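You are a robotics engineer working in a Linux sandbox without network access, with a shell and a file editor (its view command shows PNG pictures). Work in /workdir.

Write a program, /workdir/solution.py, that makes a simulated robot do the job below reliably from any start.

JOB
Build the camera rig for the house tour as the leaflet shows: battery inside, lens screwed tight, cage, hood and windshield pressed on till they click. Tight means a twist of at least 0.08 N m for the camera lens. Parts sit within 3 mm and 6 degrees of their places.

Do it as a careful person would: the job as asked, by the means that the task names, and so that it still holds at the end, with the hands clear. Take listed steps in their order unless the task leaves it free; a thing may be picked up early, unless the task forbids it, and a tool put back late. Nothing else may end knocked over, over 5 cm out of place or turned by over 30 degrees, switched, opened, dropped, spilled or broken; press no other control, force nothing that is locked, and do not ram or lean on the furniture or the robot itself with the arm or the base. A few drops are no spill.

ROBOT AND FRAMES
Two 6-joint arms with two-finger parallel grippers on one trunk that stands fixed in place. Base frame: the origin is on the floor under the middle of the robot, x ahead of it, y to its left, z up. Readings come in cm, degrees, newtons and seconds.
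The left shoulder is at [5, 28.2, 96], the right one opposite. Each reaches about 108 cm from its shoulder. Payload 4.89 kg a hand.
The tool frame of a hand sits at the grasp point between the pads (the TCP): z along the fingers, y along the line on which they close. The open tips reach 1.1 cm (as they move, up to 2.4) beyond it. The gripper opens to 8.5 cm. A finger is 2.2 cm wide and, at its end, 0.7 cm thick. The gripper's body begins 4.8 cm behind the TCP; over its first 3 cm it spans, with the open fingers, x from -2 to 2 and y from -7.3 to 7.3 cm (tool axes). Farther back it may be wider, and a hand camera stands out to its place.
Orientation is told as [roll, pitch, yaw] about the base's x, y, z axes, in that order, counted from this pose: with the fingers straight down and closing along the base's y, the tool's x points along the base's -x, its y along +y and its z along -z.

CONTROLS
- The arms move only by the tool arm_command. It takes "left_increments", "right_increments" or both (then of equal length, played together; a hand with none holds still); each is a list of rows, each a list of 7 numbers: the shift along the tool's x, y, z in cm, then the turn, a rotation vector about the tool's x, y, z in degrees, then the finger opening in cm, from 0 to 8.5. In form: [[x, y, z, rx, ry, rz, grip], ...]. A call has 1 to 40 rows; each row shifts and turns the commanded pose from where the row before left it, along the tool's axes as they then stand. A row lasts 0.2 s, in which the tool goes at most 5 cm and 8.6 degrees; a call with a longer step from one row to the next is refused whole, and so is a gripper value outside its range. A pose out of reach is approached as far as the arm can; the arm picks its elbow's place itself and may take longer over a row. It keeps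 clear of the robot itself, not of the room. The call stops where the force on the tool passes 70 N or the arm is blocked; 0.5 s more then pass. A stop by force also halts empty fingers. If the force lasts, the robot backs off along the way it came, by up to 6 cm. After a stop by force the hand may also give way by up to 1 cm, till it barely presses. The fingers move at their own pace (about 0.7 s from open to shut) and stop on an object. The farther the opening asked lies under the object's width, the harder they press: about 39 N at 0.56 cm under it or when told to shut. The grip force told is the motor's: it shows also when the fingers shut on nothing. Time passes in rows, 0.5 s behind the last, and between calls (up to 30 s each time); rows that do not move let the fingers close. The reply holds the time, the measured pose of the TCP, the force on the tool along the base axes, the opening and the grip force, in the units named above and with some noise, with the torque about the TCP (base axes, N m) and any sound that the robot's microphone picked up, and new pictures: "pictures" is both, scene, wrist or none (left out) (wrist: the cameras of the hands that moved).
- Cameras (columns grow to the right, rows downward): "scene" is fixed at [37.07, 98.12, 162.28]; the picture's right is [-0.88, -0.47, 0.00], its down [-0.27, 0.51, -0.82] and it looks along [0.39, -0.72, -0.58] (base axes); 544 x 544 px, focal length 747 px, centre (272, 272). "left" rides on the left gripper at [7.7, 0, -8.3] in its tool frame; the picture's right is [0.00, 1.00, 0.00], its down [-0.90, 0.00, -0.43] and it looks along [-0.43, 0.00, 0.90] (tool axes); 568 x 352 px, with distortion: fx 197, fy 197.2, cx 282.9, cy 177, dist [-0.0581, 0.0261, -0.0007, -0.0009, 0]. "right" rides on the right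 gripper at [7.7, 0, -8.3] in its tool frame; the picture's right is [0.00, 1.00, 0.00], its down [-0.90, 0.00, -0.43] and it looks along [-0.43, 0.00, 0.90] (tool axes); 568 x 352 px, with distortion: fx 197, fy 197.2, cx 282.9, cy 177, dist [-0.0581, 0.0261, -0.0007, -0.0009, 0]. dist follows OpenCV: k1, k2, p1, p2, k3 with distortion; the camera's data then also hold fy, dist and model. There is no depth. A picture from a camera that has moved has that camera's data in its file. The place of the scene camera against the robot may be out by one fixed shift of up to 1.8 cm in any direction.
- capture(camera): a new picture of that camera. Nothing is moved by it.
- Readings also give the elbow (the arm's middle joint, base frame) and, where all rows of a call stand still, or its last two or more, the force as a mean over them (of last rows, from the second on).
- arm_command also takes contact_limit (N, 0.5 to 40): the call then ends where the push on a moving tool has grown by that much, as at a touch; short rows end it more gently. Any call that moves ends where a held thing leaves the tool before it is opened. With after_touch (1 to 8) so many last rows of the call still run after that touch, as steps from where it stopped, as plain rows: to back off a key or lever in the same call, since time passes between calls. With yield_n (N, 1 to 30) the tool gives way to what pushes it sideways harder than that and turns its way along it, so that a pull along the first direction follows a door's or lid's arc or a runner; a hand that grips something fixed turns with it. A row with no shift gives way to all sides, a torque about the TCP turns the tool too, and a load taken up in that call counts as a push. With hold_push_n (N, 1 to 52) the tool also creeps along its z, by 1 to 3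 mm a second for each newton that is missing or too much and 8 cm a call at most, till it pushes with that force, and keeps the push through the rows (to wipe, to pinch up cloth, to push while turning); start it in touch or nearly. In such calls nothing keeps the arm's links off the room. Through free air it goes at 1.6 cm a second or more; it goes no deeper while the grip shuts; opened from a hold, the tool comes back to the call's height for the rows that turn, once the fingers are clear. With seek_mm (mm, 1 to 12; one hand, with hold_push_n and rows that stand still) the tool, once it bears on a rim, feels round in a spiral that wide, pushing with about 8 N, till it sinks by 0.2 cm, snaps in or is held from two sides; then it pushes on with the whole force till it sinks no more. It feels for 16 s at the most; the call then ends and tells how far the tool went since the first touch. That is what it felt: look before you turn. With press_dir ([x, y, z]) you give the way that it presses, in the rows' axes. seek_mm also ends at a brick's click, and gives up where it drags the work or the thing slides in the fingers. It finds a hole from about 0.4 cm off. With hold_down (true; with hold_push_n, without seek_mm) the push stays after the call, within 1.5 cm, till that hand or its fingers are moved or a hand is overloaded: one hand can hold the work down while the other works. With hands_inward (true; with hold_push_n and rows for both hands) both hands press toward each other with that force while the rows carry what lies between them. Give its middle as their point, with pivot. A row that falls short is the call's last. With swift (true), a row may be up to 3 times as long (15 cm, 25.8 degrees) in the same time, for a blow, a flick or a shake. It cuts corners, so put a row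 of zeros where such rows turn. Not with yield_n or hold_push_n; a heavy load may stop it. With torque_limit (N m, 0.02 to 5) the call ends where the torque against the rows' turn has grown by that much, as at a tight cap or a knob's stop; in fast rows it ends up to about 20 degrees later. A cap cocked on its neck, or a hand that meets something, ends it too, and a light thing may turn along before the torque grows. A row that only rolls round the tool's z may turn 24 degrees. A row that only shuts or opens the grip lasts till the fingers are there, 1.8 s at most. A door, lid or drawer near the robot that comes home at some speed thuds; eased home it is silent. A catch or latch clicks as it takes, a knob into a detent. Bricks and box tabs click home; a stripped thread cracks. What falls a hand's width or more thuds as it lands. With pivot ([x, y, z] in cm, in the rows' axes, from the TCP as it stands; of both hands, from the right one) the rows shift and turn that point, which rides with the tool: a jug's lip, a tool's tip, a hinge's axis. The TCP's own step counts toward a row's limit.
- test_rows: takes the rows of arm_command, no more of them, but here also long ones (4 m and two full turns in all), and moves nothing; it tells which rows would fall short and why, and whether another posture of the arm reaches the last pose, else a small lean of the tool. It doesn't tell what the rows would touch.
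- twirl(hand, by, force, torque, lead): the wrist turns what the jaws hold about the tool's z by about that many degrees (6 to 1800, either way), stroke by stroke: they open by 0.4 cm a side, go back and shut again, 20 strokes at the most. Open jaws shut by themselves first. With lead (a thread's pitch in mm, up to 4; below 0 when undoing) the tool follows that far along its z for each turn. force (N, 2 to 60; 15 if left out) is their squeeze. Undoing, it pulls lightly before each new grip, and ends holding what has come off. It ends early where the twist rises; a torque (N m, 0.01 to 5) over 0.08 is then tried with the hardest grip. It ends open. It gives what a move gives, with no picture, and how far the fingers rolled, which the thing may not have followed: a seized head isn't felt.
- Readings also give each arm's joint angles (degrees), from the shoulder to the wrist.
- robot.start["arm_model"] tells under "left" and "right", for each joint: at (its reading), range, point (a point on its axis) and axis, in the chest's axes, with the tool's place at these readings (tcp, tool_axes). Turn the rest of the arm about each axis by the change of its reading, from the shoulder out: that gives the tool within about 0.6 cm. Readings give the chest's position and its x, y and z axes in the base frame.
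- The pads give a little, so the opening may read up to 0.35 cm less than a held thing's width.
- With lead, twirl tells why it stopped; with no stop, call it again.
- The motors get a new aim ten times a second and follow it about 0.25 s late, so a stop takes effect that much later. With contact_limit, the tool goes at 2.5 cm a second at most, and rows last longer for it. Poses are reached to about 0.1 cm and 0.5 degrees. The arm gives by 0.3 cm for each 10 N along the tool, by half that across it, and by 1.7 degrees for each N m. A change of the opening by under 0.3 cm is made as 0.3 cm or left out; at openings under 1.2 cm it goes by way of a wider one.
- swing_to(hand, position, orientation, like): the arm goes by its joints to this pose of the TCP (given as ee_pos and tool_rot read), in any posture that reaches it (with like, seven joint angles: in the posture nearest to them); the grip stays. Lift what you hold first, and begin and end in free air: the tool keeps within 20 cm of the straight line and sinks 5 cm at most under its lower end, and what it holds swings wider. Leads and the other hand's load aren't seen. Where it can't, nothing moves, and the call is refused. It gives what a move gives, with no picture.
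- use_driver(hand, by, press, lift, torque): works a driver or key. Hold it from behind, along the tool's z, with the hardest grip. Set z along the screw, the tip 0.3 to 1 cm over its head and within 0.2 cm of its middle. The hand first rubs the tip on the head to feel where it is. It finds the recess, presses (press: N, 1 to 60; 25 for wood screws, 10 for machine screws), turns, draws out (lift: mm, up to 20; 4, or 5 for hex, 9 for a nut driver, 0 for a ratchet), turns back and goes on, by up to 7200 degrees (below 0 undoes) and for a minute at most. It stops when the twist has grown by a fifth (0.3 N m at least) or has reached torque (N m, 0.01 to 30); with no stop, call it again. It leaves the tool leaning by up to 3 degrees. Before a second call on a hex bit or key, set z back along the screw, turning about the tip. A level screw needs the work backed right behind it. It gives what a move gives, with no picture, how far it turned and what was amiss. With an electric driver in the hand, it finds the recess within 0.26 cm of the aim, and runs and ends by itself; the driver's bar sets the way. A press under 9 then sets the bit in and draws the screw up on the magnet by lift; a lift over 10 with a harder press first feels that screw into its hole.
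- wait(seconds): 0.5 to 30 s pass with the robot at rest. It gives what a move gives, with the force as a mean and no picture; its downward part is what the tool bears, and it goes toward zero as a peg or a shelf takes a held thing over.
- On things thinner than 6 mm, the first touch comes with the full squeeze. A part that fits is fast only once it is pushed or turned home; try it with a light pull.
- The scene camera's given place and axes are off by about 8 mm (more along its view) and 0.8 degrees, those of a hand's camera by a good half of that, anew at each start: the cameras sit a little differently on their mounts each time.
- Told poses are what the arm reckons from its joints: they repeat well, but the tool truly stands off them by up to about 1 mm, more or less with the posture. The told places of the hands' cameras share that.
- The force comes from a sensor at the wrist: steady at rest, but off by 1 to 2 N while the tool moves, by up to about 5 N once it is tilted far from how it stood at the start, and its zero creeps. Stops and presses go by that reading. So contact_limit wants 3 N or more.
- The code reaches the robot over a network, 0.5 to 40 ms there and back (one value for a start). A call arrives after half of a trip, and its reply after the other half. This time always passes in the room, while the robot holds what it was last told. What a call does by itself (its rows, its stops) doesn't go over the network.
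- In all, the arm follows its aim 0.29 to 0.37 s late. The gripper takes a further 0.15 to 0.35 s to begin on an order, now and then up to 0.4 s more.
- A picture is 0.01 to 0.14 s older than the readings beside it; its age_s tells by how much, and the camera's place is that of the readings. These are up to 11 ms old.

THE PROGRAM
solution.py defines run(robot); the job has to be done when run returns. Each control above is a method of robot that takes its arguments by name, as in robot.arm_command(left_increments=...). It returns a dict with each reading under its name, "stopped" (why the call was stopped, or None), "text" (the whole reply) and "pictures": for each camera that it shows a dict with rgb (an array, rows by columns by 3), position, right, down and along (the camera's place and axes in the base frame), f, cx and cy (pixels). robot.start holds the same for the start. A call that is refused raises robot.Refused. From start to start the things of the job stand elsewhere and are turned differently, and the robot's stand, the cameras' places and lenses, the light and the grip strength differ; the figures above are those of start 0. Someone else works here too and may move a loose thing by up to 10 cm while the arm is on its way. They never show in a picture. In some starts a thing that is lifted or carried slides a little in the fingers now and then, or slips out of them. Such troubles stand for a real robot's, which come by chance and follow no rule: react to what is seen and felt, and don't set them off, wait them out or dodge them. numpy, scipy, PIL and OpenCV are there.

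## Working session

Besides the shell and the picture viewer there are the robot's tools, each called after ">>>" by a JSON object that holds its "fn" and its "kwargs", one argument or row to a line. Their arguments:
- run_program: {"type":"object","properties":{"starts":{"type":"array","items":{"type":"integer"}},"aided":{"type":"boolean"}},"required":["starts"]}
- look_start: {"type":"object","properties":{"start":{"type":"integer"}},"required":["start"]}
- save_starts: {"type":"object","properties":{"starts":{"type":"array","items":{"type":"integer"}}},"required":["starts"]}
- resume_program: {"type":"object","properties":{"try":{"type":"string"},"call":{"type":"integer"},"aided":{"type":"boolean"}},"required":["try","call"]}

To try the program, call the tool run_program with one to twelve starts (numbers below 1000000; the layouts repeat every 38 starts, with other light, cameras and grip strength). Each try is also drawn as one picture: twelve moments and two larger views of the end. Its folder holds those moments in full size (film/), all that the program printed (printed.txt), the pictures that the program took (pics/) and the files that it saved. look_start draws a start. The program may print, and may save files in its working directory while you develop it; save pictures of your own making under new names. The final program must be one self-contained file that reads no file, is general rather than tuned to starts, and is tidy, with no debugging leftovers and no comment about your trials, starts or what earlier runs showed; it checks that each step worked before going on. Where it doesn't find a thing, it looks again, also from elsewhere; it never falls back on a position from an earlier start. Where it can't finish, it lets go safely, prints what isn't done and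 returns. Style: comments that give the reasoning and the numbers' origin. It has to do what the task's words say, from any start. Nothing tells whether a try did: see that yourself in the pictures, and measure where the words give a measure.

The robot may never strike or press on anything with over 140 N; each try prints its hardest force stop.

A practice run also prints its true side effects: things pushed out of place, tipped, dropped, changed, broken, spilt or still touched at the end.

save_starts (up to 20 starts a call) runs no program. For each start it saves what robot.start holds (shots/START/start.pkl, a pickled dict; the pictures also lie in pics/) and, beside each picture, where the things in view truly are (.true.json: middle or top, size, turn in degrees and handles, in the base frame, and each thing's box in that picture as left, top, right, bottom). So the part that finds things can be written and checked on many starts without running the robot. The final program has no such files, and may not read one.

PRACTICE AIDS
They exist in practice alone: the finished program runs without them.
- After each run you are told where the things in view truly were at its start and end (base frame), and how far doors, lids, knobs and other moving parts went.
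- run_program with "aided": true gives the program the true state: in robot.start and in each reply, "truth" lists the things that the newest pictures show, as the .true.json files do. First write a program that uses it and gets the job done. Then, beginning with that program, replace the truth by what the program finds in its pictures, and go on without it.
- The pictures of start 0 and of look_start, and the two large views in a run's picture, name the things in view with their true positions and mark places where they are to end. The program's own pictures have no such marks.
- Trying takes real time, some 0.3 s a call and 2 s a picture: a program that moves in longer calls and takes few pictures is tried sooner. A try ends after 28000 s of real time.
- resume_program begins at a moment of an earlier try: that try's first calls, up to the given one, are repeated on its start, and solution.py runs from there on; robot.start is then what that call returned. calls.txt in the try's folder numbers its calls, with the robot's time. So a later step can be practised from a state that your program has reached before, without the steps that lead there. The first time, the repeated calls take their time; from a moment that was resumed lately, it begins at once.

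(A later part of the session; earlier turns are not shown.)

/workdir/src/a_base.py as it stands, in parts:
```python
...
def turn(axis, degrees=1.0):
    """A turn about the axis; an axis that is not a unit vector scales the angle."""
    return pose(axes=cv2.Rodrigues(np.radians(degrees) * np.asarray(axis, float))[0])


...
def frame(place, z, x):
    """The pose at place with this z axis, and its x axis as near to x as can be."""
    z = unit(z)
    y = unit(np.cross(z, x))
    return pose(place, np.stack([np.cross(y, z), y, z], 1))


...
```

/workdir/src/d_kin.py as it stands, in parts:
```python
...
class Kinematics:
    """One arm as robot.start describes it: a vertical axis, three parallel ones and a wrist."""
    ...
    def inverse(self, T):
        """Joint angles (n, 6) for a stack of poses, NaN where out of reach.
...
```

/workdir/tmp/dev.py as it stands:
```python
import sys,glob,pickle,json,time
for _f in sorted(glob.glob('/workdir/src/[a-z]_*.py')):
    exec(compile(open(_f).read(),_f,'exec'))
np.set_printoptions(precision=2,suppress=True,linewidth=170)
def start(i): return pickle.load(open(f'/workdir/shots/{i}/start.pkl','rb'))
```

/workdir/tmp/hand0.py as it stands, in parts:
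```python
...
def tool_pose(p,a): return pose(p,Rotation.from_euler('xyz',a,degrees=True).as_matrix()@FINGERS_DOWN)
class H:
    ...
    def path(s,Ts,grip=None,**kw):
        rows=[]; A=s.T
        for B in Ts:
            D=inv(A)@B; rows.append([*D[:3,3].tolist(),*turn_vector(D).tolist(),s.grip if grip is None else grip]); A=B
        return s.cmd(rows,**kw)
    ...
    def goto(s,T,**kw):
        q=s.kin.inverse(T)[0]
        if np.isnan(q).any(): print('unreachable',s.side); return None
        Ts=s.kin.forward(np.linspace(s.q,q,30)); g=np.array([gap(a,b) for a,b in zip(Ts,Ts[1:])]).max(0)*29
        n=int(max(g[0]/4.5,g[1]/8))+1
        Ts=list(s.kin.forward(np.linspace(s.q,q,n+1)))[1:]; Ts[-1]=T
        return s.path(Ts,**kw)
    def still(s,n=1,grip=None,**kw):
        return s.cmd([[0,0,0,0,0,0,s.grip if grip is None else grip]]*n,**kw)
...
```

View /workdir/tmp/a.png

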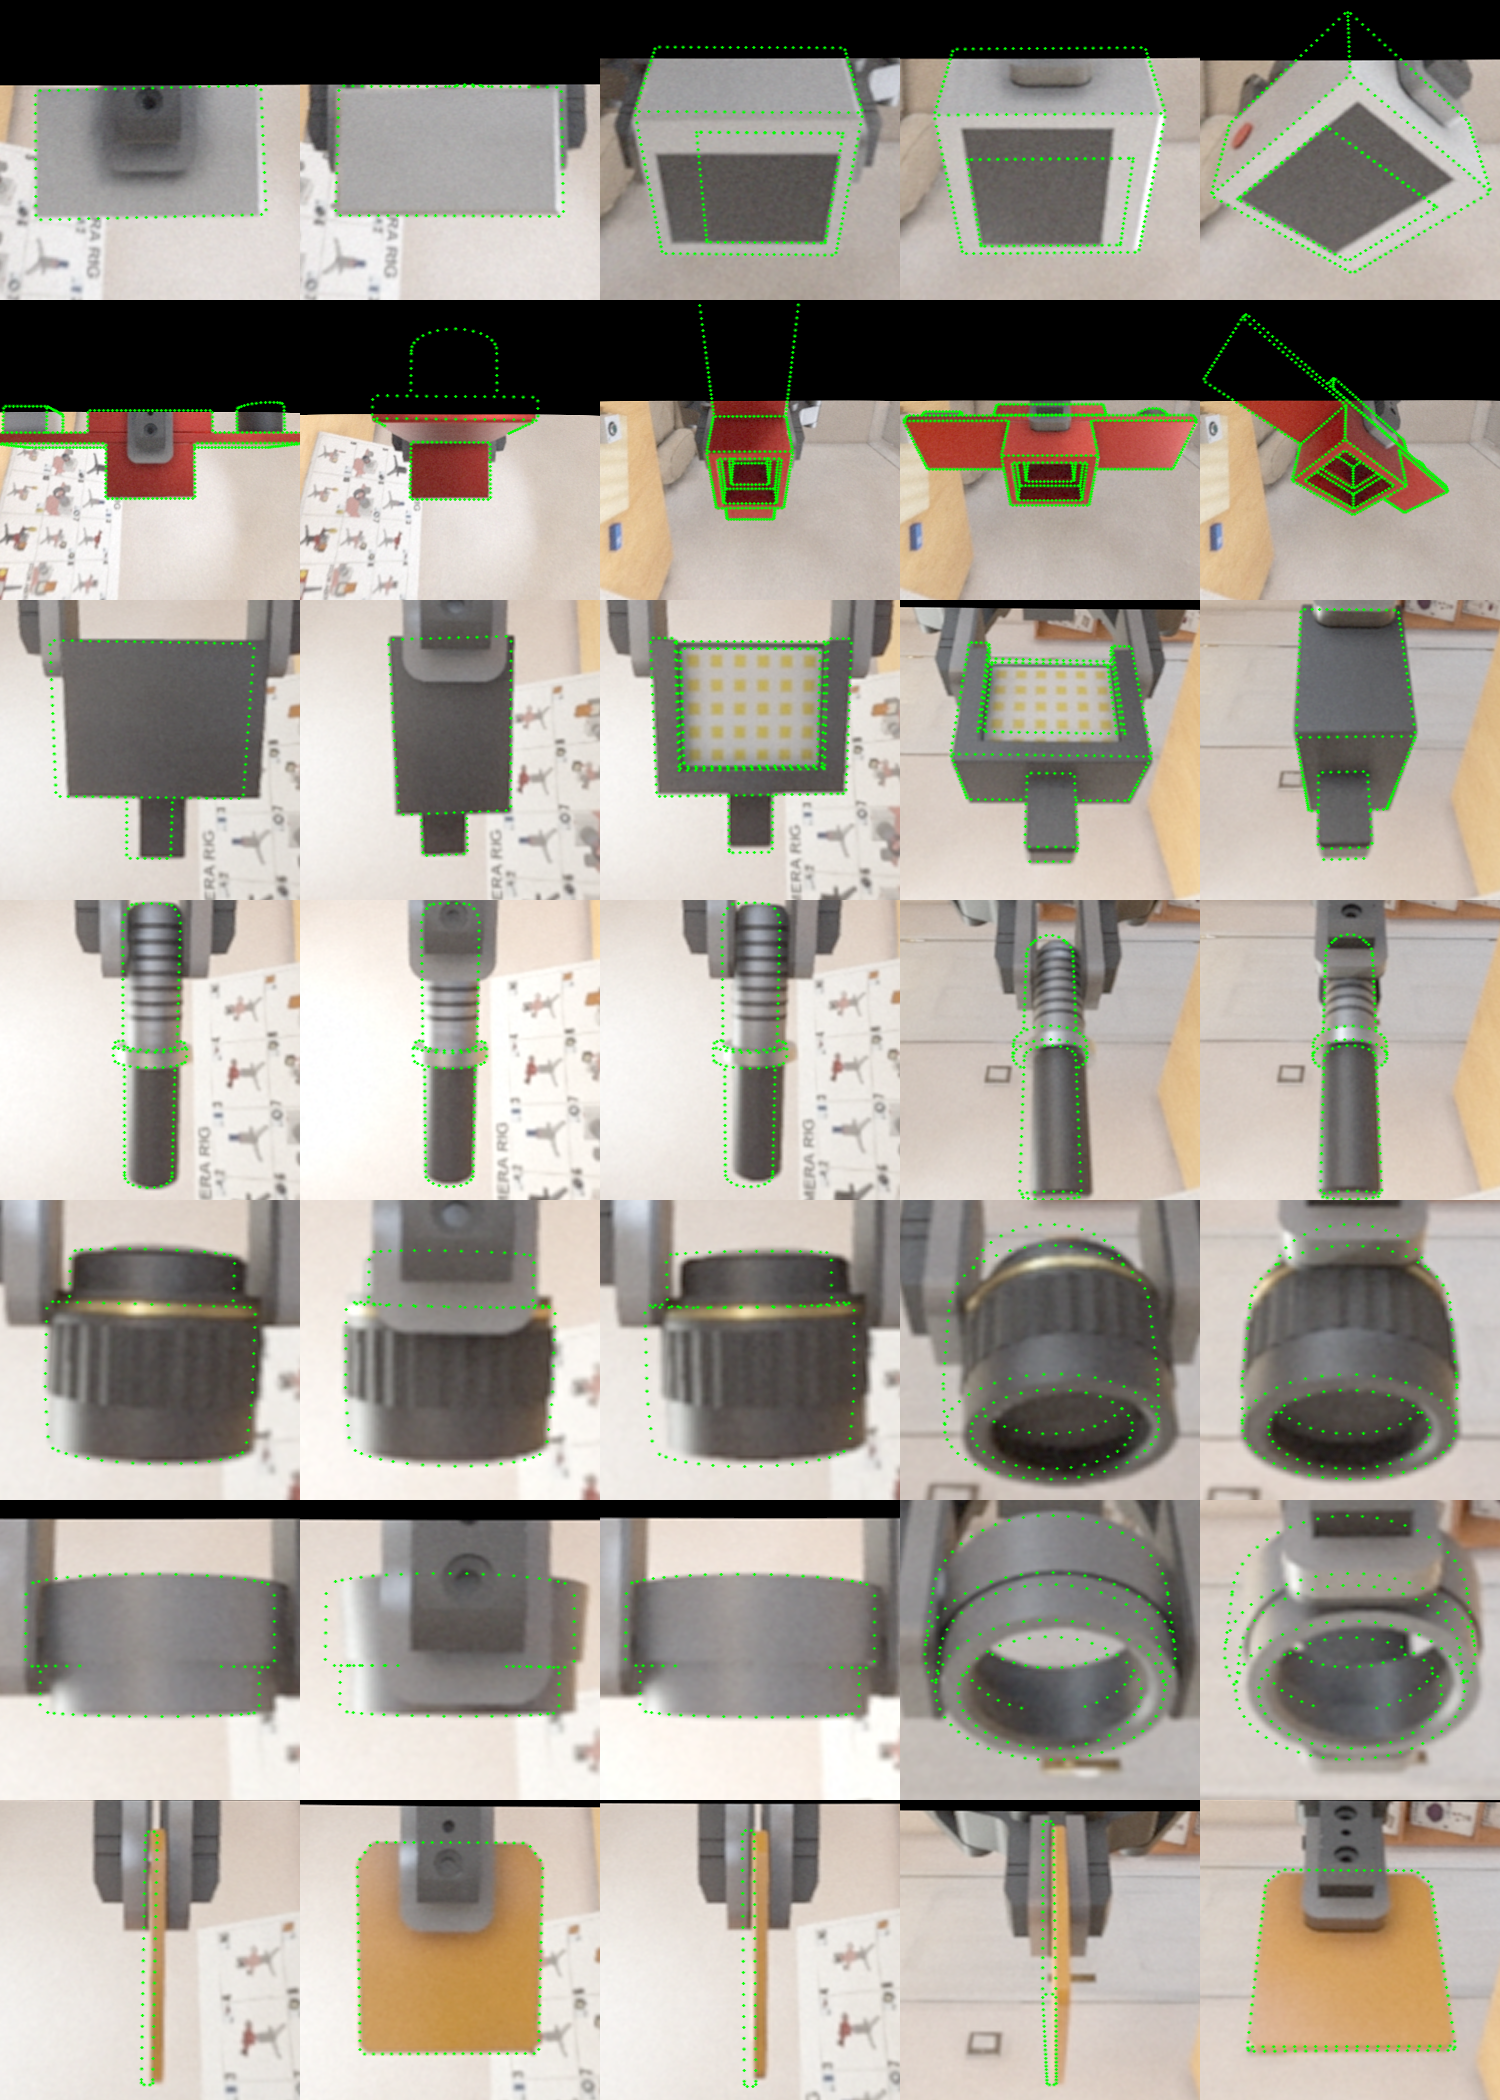

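```bash
cd /workdir; cat > solution.py <<'E'
import sys; sys.path.insert(0,'/workdir/tmp')
from hand0 import *
def aim(cam,target,rolls=np.arange(0,360,15)):
    F=frame(cam,np.array(target,float)-cam,Y)
    return np.array([F@turn(Z,r)@turn(X,-12)@inv(CAMERA_MOUNT) for r in rolls])
SURVEY=[((58,44,102),(80,38),Y),((58,12,102),(80,20),Y),((70,20,104),(79,0),X),((80,6,102),(83,24),X),((76,28,102),(92,28),Y),((88,32,104),(83,30),X),((80,58,102),(82,38),X)]
def run(robot):
    A={h:H(robot,h) for h in ('left','right')}
    park={h:tool_pose([55,sg*50,104],[0,0,0]) for h,sg in (('left',1),('right',-1))}
    A['right'].goto(park['right'])
    log=[]
    for h,sg in (('left',1),('right',-1)):
        a=A[h]
        for c,t,wide in SURVEY:
            Ts=aim(np.array(c)*[1,sg,1.],(t[0],t[1]*sg,75)); q=a.kin.inverse(Ts)
            cost=np.abs(q-a.q).max(1)/300-np.abs(Ts[:,:3,1]@wide)+(q[:,2]<12)
            if np.isnan(cost).all(): print('no',c); continue
            T=Ts[np.nanargmin(cost)]
            a.goto(T); a.still(1,pictures='wrist'); log.append((h,a.T.tolist(),a.width,a.q.tolist()))
        a.goto(park[h])
    json.dump(log,open('log.json','w'))
E
python3 - <<'E'
exec(open('/workdir/solution.py').read())
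k=Kinematics(start(0),'left'); q0=k.at
for c,t,wide in SURVEY:
    Ts=aim(np.array(c)*1.,(t[0],t[1],75)); q=k.inverse(Ts)
    cost=np.abs(q-q0).max(1)/300-np.abs(Ts[:,:3,1]@wide)+(q[:,2]<12)
    i=np.nanargmin(cost); q0=q[i]; print(c,Ts[i,:3,3],Ts[i,:3,2],q0)
E
```

```text
(58, 44, 102) [68.45 42.32 97.97] [ 0.42 -0.17 -0.89] [-19.59  11.71 111.92 144.78  72.68 -20.78]
(58, 12, 102) [68.38 14.21 98.05] [ 0.42  0.22 -0.88] [ 19.79  23.15  95.98 139.03 110.26  22.11]
(70, 20, 104) [73.35 19.21 93.21] [ 0.2  -0.73 -0.65] [ -7.68  30.17 100.01 139.17  41.39  78.88]
(80, 6, 102) [80.57 16.08 96.87] [ 0.1   0.34 -0.93] [ 15.72  44.89  54.96 100.28 110.97 106.76]
(76, 28, 102) [76.42 29.44 90.78] [ 0.69 -0.06 -0.72] [ -2.48  31.14 111.2  185.89  84.83 163.6 ]
(88, 32, 104) [86.26 36.87 93.93] [-0.16 -0.3  -0.94] [-10.6   53.69  39.6   80.44  74.71  79.17]
(80, 58, 102) [79.39 56.45 90.8 ] [ 0.11 -0.76 -0.64] [-34.79  47.44  62.98  82.21  46.76  58.09]
```

>>> {"fn": "run_program", "kwargs": {
  "starts": [0,1,2,3,4,5,6,7,8,9,10,11]
}}

```text
start 0: the program ran to its end; ended at 57 s after 31 calls; force stops 0; side effects: none; picture: runs/010_start0/film.png
truly, at the start (base frame, cm): tripod grip middle [86.8, 2.1, 79.0], turned 171.0 degrees; battery pack middle [85.2, 19.5, 77.9], turned -178.0 degrees; video camera middle [73.5, 27.3, 76.6], turned -30.0 degrees; video light middle [86.6, -27.7, 78.0], turned -104.0 degrees; light filter middle [76.2, -37.8, 77.4], turned -100.0 degrees; microphone middle [91.3, -41.8, 78.8], turned -21.0 degrees; camera cage middle [93.0, 33.6, 77.4], turned 111.0 degrees; camera lens middle [68.9, -34.7, 75.7], turned 88.0 degrees; lens hood middle [98.2, -32.3, 75.5], turned 140.0 degrees; foam windshield middle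 [75.5, -24.9, 77.6], turned -68.0 degrees; parts board middle [84.6, -31.7, 75.2], turned -100.0 degrees
truly, at the end (base frame, cm): tripod grip middle [86.8, 2.1, 79.0], turned 171.0 degrees; battery pack middle [85.2, 19.5, 77.9], turned -178.0 degrees; video camera middle [73.5, 27.3, 76.6], turned -30.0 degrees; light filter middle [76.2, -37.8, 77.4], turned -100.0 degrees; microphone middle [91.3, -41.8, 78.8], turned -21.0 degrees; camera cage middle [93.0, 33.6, 77.4], turned 111.0 degrees; camera lens middle [68.9, -34.7, 75.7], turned 88.0 degrees; lens hood middle [98.2, -32.3, 75.5], turned 140.0 degrees; foam windshield middle [75.5, -24.9, 77.6], turned -68.0 degrees

start 1: the program ran to its end; ended at 58 s after 31 calls; force stops 0; side effects: none; picture: runs/010_start1/film.png
truly, at the start (base frame, cm): tripod grip middle [84.2, -0.8, 79.0], turned -24.0 degrees; battery pack middle [75.6, 18.8, 77.9], turned 176.0 degrees; video camera middle [72.5, 38.8, 76.3], turned 13.0 degrees; video light middle [101.2, -29.3, 77.2], turned -160.0 degrees; light filter middle [77.2, -39.8, 77.4], turned -78.0 degrees; microphone middle [101.8, -36.5, 75.1], turned 100.0 degrees; camera cage middle [84.7, 21.3, 77.4], turned 85.0 degrees; camera lens middle [80.2, -26.3, 76.3], turned -14.0 degrees; lens hood middle [89.8, -40.8, 75.8], turned -167.0 degrees; foam windshield middle [90.8, -19.8, 77.6], turned -165.0 degrees; parts board middle [87.1, 28.8, 75.0], turned -92.0 degrees
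truly, at the end (base frame, cm): tripod grip middle [84.2, -0.8, 79.0], turned -24.0 degrees; battery pack middle [75.6, 18.8, 77.9], turned 176.0 degrees; video camera middle [72.5, 38.8, 76.3], turned 13.0 degrees; video light middle [101.2, -29.3, 77.2], turned -160.0 degrees; light filter middle [77.2, -39.8, 77.4], turned -78.0 degrees; microphone middle [101.8, -36.5, 75.1], turned 100.0 degrees; camera cage middle [84.7, 21.3, 77.4], turned 85.0 degrees; camera lens middle [80.2, -26.3, 76.3], turned -14.0 degrees; lens hood middle [89.8, -40.8, 75.8], turned -167.0 degrees; foam windshield middle [90.8, -19.8, 77.6], turned -165.0 degrees; parts board middle [82.6, -30.9, 75.2], turned -78.0 degrees

start 2: the program ran to its end; ended at 58 s after 31 calls; force stops 0; side effects: none; picture: runs/010_start2/film.png
truly, at the start (base frame, cm): tripod grip middle [79.7, -3.8, 79.0], turned -165.0 degrees; battery pack middle [80.2, 12.7, 77.9], turned 111.0 degrees; video camera middle [72.2, 34.0, 76.5], turned 92.0 degrees; video light middle [65.8, -24.4, 77.2], turned 2.0 degrees; light filter middle [74.7, -41.8, 77.4], turned -94.0 degrees; microphone middle [98.5, -43.8, 75.1], turned 82.0 degrees; camera cage middle [94.7, 21.8, 77.1], turned -147.0 degrees; camera lens middle [87.8, -32.9, 76.3], turned -169.0 degrees; lens hood middle [86.5, -23.4, 75.8], turned -21.0 degrees; foam windshield middle [94.0, -26.5, 77.6], turned -66.0 degrees; parts board middle [82.3, -34.8, 75.2], turned -94.0 degrees; parts board middle [79.8, 21.3, 75.0], turned -88.0 degrees
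truly, at the end (base frame, cm): tripod grip middle [79.7, -3.8, 79.0], turned -165.0 degrees; battery pack middle [80.2, 12.7, 77.9], turned 111.0 degrees; video camera middle [72.2, 34.0, 76.5], turned 92.0 degrees; video light middle [65.8, -24.4, 77.2], turned 2.0 degrees; light filter middle [74.7, -41.8, 77.4], turned -94.0 degrees; microphone middle [98.5, -43.8, 75.1], turned 82.0 degrees; camera cage middle [94.7, 21.8, 77.1], turned -147.0 degrees; camera lens middle [87.8, -32.9, 76.3], turned -169.0 degrees; lens hood middle [86.5, -23.4, 75.8], turned -21.0 degrees; foam windshield middle [94.0, -26.5, 77.6], turned -66.0 degrees; parts board middle [82.3, -34.8, 75.2], turned -94.0 degrees

start 3: the program ran to its end; ended at 60 s after 31 calls; force stops 0; side effects: none; picture: runs/010_start3/film.png
truly, at the start (base frame, cm): tripod grip middle [80.0, 9.9, 79.0], turned -9.0 degrees; battery pack middle [94.0, 38.6, 77.9], turned -5.0 degrees; video camera middle [78.3, 51.8, 76.6], turned -127.0 degrees; video light middle [96.8, -8.7, 78.0], turned 73.0 degrees; light filter middle [78.9, -23.0, 77.4], turned -90.0 degrees; microphone middle [89.3, -14.5, 78.8], turned -38.0 degrees; camera cage middle [78.5, 42.7, 77.4], turned 167.0 degrees; camera lens middle [82.0, -9.0, 76.3], turned -151.0 degrees; lens hood middle [74.8, -6.2, 75.8], turned -175.0 degrees; foam windshield middle [100.6, -15.2, 76.9], turned -180.0 degrees
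truly, at the end (base frame, cm): tripod grip middle [80.0, 9.9, 79.0], turned -9.0 degrees; battery pack middle [94.0, 38.6, 77.9], turned -5.0 degrees; video camera middle [78.3, 51.8, 76.6], turned -127.0 degrees; video light middle [96.8, -8.7, 78.0], turned 73.0 degrees; light filter middle [78.9, -23.0, 77.4], turned -90.0 degrees; microphone middle [89.3, -14.5, 78.8], turned -38.0 degrees; camera cage middle [78.5, 42.7, 77.4], turned 167.0 degrees; camera lens middle [82.0, -9.0, 76.3], turned -151.0 degrees; lens hood middle [74.8, -6.2, 75.8], turned -175.0 degrees; foam windshield middle [100.6, -15.2, 76.9], turned -180.0 degrees; parts board middle [83.8, 42.7, 75.0], turned -105.0 degrees

start 4: the program ran to its end; ended at 58 s after 31 calls; force stops 0; side effects: none; picture: runs/010_start4/film.png
truly, at the start (base frame, cm): tripod grip middle [82.2, 4.0, 79.0], turned -37.0 degrees; battery pack middle [76.0, 14.3, 75.2], turned -100.0 degrees; video camera middle [70.5, 38.0, 76.4], turned 15.0 degrees; video light middle [89.8, -17.9, 78.0], turned 29.0 degrees; light filter middle [82.2, -37.4, 77.4], turned -82.0 degrees; microphone middle [96.0, -26.1, 78.8], turned -172.0 degrees; camera cage middle [84.8, 28.9, 77.4], turned 27.0 degrees; camera lens middle [101.2, -21.3, 75.9], turned 0.0 degrees; lens hood middle [75.3, -21.1, 75.8], turned -80.0 degrees; foam windshield middle [97.5, -12.6, 76.9], turned 93.0 degrees; parts board middle [84.3, 30.6, 75.0], turned -95.0 degrees; parts board middle [88.2, -29.0, 75.2], turned -82.0 degrees
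truly, at the end (base frame, cm): tripod grip middle [82.2, 4.0, 79.0], turned -37.0 degrees; battery pack middle [76.0, 14.3, 75.2], turned -100.0 degrees; video camera middle [70.1, 38.8, 76.3], turned 5.0 degrees; video light middle [89.8, -17.9, 78.0], turned 29.0 degrees; light filter middle [82.2, -37.4, 77.4], turned -82.0 degrees; microphone middle [96.0, -26.1, 78.8], turned -172.0 degrees; camera cage middle [84.8, 28.9, 77.4], turned 27.0 degrees; camera lens middle [101.2, -21.3, 75.9], turned 0.0 degrees; lens hood middle [75.3, -21.1, 75.8], turned -80.0 degrees; foam windshield middle [97.5, -12.6, 76.9], turned 93.0 degrees

start 5: the program ran to its end; ended at 61 s after 31 calls; force stops 0; side effects: none; picture: runs/010_start5/film.png
truly, at the start (base frame, cm): tripod grip middle [78.5, -5.3, 79.0], turned -6.0 degrees; battery pack middle [76.0, 19.0, 77.9], turned 15.0 degrees; video camera middle [65.3, 11.0, 76.3], turned 56.0 degrees; video light middle [96.4, -44.0, 77.2], turned 105.0 degrees; light filter middle [73.9, -43.0, 77.4], turned -90.0 degrees; microphone middle [75.5, -34.9, 78.8], turned -66.0 degrees; camera cage middle [92.7, 21.3, 77.4], turned 113.0 degrees; camera lens middle [95.0, -29.6, 75.9], turned -38.0 degrees; lens hood middle [66.4, -31.1, 75.0], turned -57.0 degrees; foam windshield middle [88.4, -18.8, 75.7], turned 10.0 degrees; parts board middle [81.0, -35.5, 75.2], turned -90.0 degrees; parts board middle [81.0, 21.5, 75.0], turned -90.0 degrees
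truly, at the end (base frame, cm): tripod grip middle [78.5, -5.3, 79.0], turned -6.0 degrees; battery pack middle [76.0, 19.0, 77.9], turned 15.0 degrees; video camera middle [65.3, 11.0, 76.3], turned 56.0 degrees; video light middle [96.4, -44.0, 77.2], turned 105.0 degrees; light filter middle [73.9, -43.0, 77.4], turned -90.0 degrees; microphone middle [75.5, -34.9, 78.8], turned -66.0 degrees; camera cage middle [92.7, 21.3, 77.4], turned 113.0 degrees; camera lens middle [95.0, -29.6, 75.9], turned -38.0 degrees; lens hood middle [66.4, -31.1, 75.0], turned -57.0 degrees; foam windshield middle [88.4, -18.8, 75.7], turned 10.0 degrees; parts board middle [81.0, -35.5, 75.2], turned -90.0 degrees

start 6: the program ran to its end; ended at 58 s after 31 calls; force stops 0; side effects: none; picture: runs/010_start6/film.png
truly, at the start (base frame, cm): tripod grip middle [74.0, 10.9, 79.0], turned 73.0 degrees; battery pack middle [69.3, 25.9, 77.9], turned 142.0 degrees; video camera middle [78.2, 34.7, 76.6], turned 164.0 degrees; video light middle [95.5, -32.4, 77.2], turned 125.0 degrees; light filter middle [73.9, -28.0, 77.4], turned -90.0 degrees; microphone middle [88.9, -23.6, 78.8], turned -143.0 degrees; camera cage middle [90.1, 37.8, 77.4], turned 58.0 degrees; camera lens middle [69.4, -7.7, 76.0], turned 2.0 degrees; lens hood middle [66.1, -30.4, 75.0], turned 8.0 degrees; foam windshield middle [65.7, -18.9, 76.9], turned -115.0 degrees; parts board middle [80.8, 36.4, 75.0], turned -92.0 degrees; parts board middle [81.0, -20.5, 75.2], turned -90.0 degrees
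truly, at the end (base frame, cm): tripod grip middle [74.0, 10.9, 79.0], turned 73.0 degrees; battery pack middle [69.3, 25.9, 77.9], turned 142.0 degrees; video camera middle [78.2, 34.7, 76.6], turned 164.0 degrees; video light middle [95.5, -32.4, 77.2], turned 125.0 degrees; light filter middle [73.9, -28.0, 77.4], turned -90.0 degrees; microphone middle [88.9, -23.6, 78.8], turned -143.0 degrees; camera cage middle [90.1, 37.8, 77.4], turned 58.0 degrees; camera lens middle [69.4, -7.7, 76.0], turned 2.0 degrees; lens hood middle [66.1, -30.4, 75.0], turned 8.0 degrees; foam windshield middle [65.7, -18.9, 76.9], turned -115.0 degrees; parts board middle [80.8, 36.4, 75.0], turned -92.0 degrees

start 7: the program ran to its end; ended at 60 s after 31 calls; force stops 0; side effects: none; picture: runs/010_start7/film.png
truly, at the start (base frame, cm): tripod grip middle [79.0, 2.7, 79.0], turned 130.0 degrees; battery pack middle [91.5, 28.6, 77.9], turned -148.0 degrees; video camera middle [79.5, 19.2, 76.6], turned -74.0 degrees; video light middle [93.5, -27.4, 78.0], turned 104.0 degrees; light filter middle [75.5, -34.1, 77.4], turned -90.0 degrees; microphone middle [66.6, -20.8, 78.0], turned -6.0 degrees; camera cage middle [78.2, 47.4, 76.0], turned -156.0 degrees; camera lens middle [87.0, -31.4, 76.3], turned 163.0 degrees; lens hood middle [81.8, -39.1, 75.7], turned 102.0 degrees; foam windshield middle [67.0, -13.2, 76.9], turned -168.0 degrees; parts board middle [79.0, 31.2, 75.0], turned -85.0 degrees; parts board middle [82.6, -26.6, 75.2], turned -90.0 degrees
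truly, at the end (base frame, cm): tripod grip middle [79.0, 2.7, 79.0], turned 130.0 degrees; battery pack middle [91.5, 28.6, 77.9], turned -148.0 degrees; video camera middle [79.5, 19.2, 76.6], turned -74.0 degrees; video light middle [93.5, -27.4, 78.0], turned 104.0 degrees; light filter middle [75.5, -34.1, 77.4], turned -90.0 degrees; microphone middle [66.6, -20.8, 78.0], turned -6.0 degrees; camera cage middle [78.2, 47.4, 76.0], turned -156.0 degrees; camera lens middle [87.0, -31.4, 76.3], turned 163.0 degrees; lens hood middle [81.8, -39.1, 75.7], turned 102.0 degrees; foam windshield middle [67.0, -13.2, 76.9], turned -168.0 degrees; parts board middle [79.0, 31.2, 75.0], turned -85.0 degrees

start 8: the program ran to its end; ended at 59 s after 31 calls; force stops 0; side effects: none; picture: runs/010_start8/film.png
truly, at the start (base frame, cm): tripod grip middle [83.8, 3.4, 79.0], turned -86.0 degrees; battery pack middle [72.1, 26.5, 77.9], turned 149.0 degrees; video camera middle [69.8, 36.3, 76.6], turned -16.0 degrees; video light middle [73.3, -30.3, 78.0], turned 138.0 degrees; light filter middle [75.6, -39.3, 77.4], turned -88.0 degrees; microphone middle [88.5, -42.5, 78.8], turned -18.0 degrees; camera cage middle [89.8, 33.8, 77.4], turned 173.0 degrees; camera lens middle [65.6, -23.7, 75.5], turned 74.0 degrees; lens hood middle [90.4, -36.4, 75.8], turned 164.0 degrees; foam windshield middle [94.2, -20.3, 77.6], turned 37.0 degrees; parts board middle [82.4, -31.5, 75.2], turned -88.0 degrees; parts board middle [79.8, 29.9, 75.0], turned -85.0 degrees
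truly, at the end (base frame, cm): tripod grip middle [83.8, 3.4, 79.0], turned -86.0 degrees; battery pack middle [72.1, 26.5, 77.9], turned 149.0 degrees; video camera middle [69.8, 36.3, 76.6], turned -16.0 degrees; video light middle [73.3, -30.3, 78.0], turned 138.0 degrees; light filter middle [75.6, -39.3, 77.4], turned -88.0 degrees; microphone middle [88.5, -42.5, 78.8], turned -18.0 degrees; camera cage middle [89.8, 33.8, 77.4], turned 173.0 degrees; camera lens middle [65.6, -23.7, 75.5], turned 74.0 degrees; lens hood middle [90.4, -36.4, 75.8], turned 164.0 degrees; foam windshield middle [94.2, -20.3, 77.6], turned 37.0 degrees; parts board middle [79.8, 29.9, 75.0], turned -85.0 degrees; parts board middle [82.4, -31.5, 75.2], turned -88.0 degrees

start 9: the program ran to its end; ended at 59 s after 31 calls; force stops 0; side effects: none; picture: runs/010_start9/film.png
truly, at the start (base frame, cm): tripod grip middle [81.3, -3.5, 79.0], turned 175.0 degrees; battery pack middle [80.1, 19.1, 77.9], turned 49.0 degrees; video camera middle [86.1, 24.0, 76.6], turned 106.0 degrees; video light middle [77.9, -22.5, 78.0], turned 33.0 degrees; light filter middle [71.1, -39.6, 77.4], turned -89.0 degrees; microphone middle [65.7, -28.5, 78.8], turned 114.0 degrees; camera cage middle [85.3, 39.0, 77.4], turned -107.0 degrees; camera lens middle [90.2, -44.2, 76.0], turned 178.0 degrees; lens hood middle [87.4, -21.0, 75.8], turned 7.0 degrees; foam windshield middle [94.7, -25.3, 76.9], turned 172.0 degrees; parts board middle [78.1, -31.9, 75.2], turned -89.0 degrees; parts board middle [81.5, 27.8, 75.0], turned -80.0 degrees
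truly, at the end (base frame, cm): tripod grip middle [81.3, -3.5, 79.0], turned 175.0 degrees; battery pack middle [80.1, 19.1, 77.9], turned 49.0 degrees; video camera middle [86.1, 24.0, 76.6], turned 106.0 degrees; video light middle [77.9, -22.5, 78.0], turned 33.0 degrees; light filter middle [71.1, -39.6, 77.4], turned -89.0 degrees; microphone middle [65.7, -28.5, 78.8], turned 114.0 degrees; camera cage middle [85.3, 39.0, 77.4], turned -107.0 degrees; camera lens middle [90.2, -44.2, 76.0], turned 178.0 degrees; parts board middle [78.1, -31.9, 75.2], turned -89.0 degrees

start 10: the program ran to its end; ended at 59 s after 31 calls; force stops 0; side effects: none; picture: runs/010_start10/film.png
truly, at the start (base frame, cm): tripod grip middle [73.4, -2.3, 79.0], turned -168.0 degrees; battery pack middle [94.2, 19.7, 77.9], turned 63.0 degrees; video camera middle [71.7, 28.7, 76.6], turned -48.0 degrees; video light middle [92.3, -20.8, 78.0], turned 109.0 degrees; light filter middle [73.9, -38.0, 77.4], turned -90.0 degrees; microphone middle [91.4, -40.5, 78.8], turned -173.0 degrees; camera cage middle [86.8, 32.6, 77.4], turned -127.0 degrees; camera lens middle [66.3, -24.2, 75.5], turned -2.0 degrees; lens hood middle [79.4, -26.6, 75.8], turned -18.0 degrees; foam windshield middle [92.3, -28.8, 77.6], turned 45.0 degrees; parts board middle [81.0, -30.5, 75.2], turned -90.0 degrees
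truly, at the end (base frame, cm): tripod grip middle [73.4, -2.3, 79.0], turned -168.0 degrees; battery pack middle [94.2, 19.7, 77.9], turned 63.0 degrees; video camera middle [71.7, 28.7, 76.6], turned -48.0 degrees; video light middle [92.3, -20.8, 78.0], turned 109.0 degrees; light filter middle [73.9, -38.0, 77.4], turned -90.0 degrees; microphone middle [91.4, -40.5, 78.8], turned -173.0 degrees; camera cage middle [86.8, 32.6, 77.4], turned -127.0 degrees; camera lens middle [66.3, -24.2, 75.5], turned -2.0 degrees; lens hood middle [79.4, -26.6, 75.8], turned -18.0 degrees; foam windshield middle [92.3, -28.8, 77.6], turned 45.0 degrees; parts board middle [81.0, -30.5, 75.2], turned -90.0 degrees

start 11: the program ran to its end; ended at 58 s after 31 calls; force stops 0; side effects: none; picture: runs/010_start11/film.png
truly, at the start (base frame, cm): tripod grip middle [73.3, -2.4, 79.0], turned 51.0 degrees; battery pack middle [67.1, 25.7, 75.2], turned -135.0 degrees; video camera middle [71.2, 19.3, 76.4], turned 47.0 degrees; video light middle [99.3, -38.4, 78.0], turned 11.0 degrees; light filter middle [80.6, -43.0, 77.4], turned -91.0 degrees; microphone middle [87.8, -26.3, 78.8], turned -110.0 degrees; camera cage middle [95.9, 16.7, 77.4], turned 58.0 degrees; camera lens middle [77.8, -28.6, 76.3], turned 75.0 degrees; lens hood middle [71.9, -43.7, 75.0], turned -5.0 degrees; foam windshield middle [94.6, -52.3, 75.7], turned 1.0 degrees; parts board middle [87.8, -35.7, 75.2], turned -91.0 degrees
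truly, at the end (base frame, cm): tripod grip middle [73.3, -2.4, 79.0], turned 51.0 degrees; battery pack middle [67.1, 25.7, 75.2], turned -135.0 degrees; video camera middle [71.2, 19.3, 76.4], turned 47.0 degrees; video light middle [99.3, -38.4, 78.0], turned 11.0 degrees; light filter middle [80.6, -43.0, 77.4], turned -91.0 degrees; microphone middle [87.8, -26.3, 78.8], turned -110.0 degrees; camera cage middle [95.9, 16.7, 77.4], turned 58.0 degrees; camera lens middle [77.8, -28.6, 76.3], turned 75.0 degrees; lens hood middle [71.9, -43.7, 75.0], turned -5.0 degrees; foam windshield middle [94.6, -52.3, 75.7], turned 1.0 degrees
```

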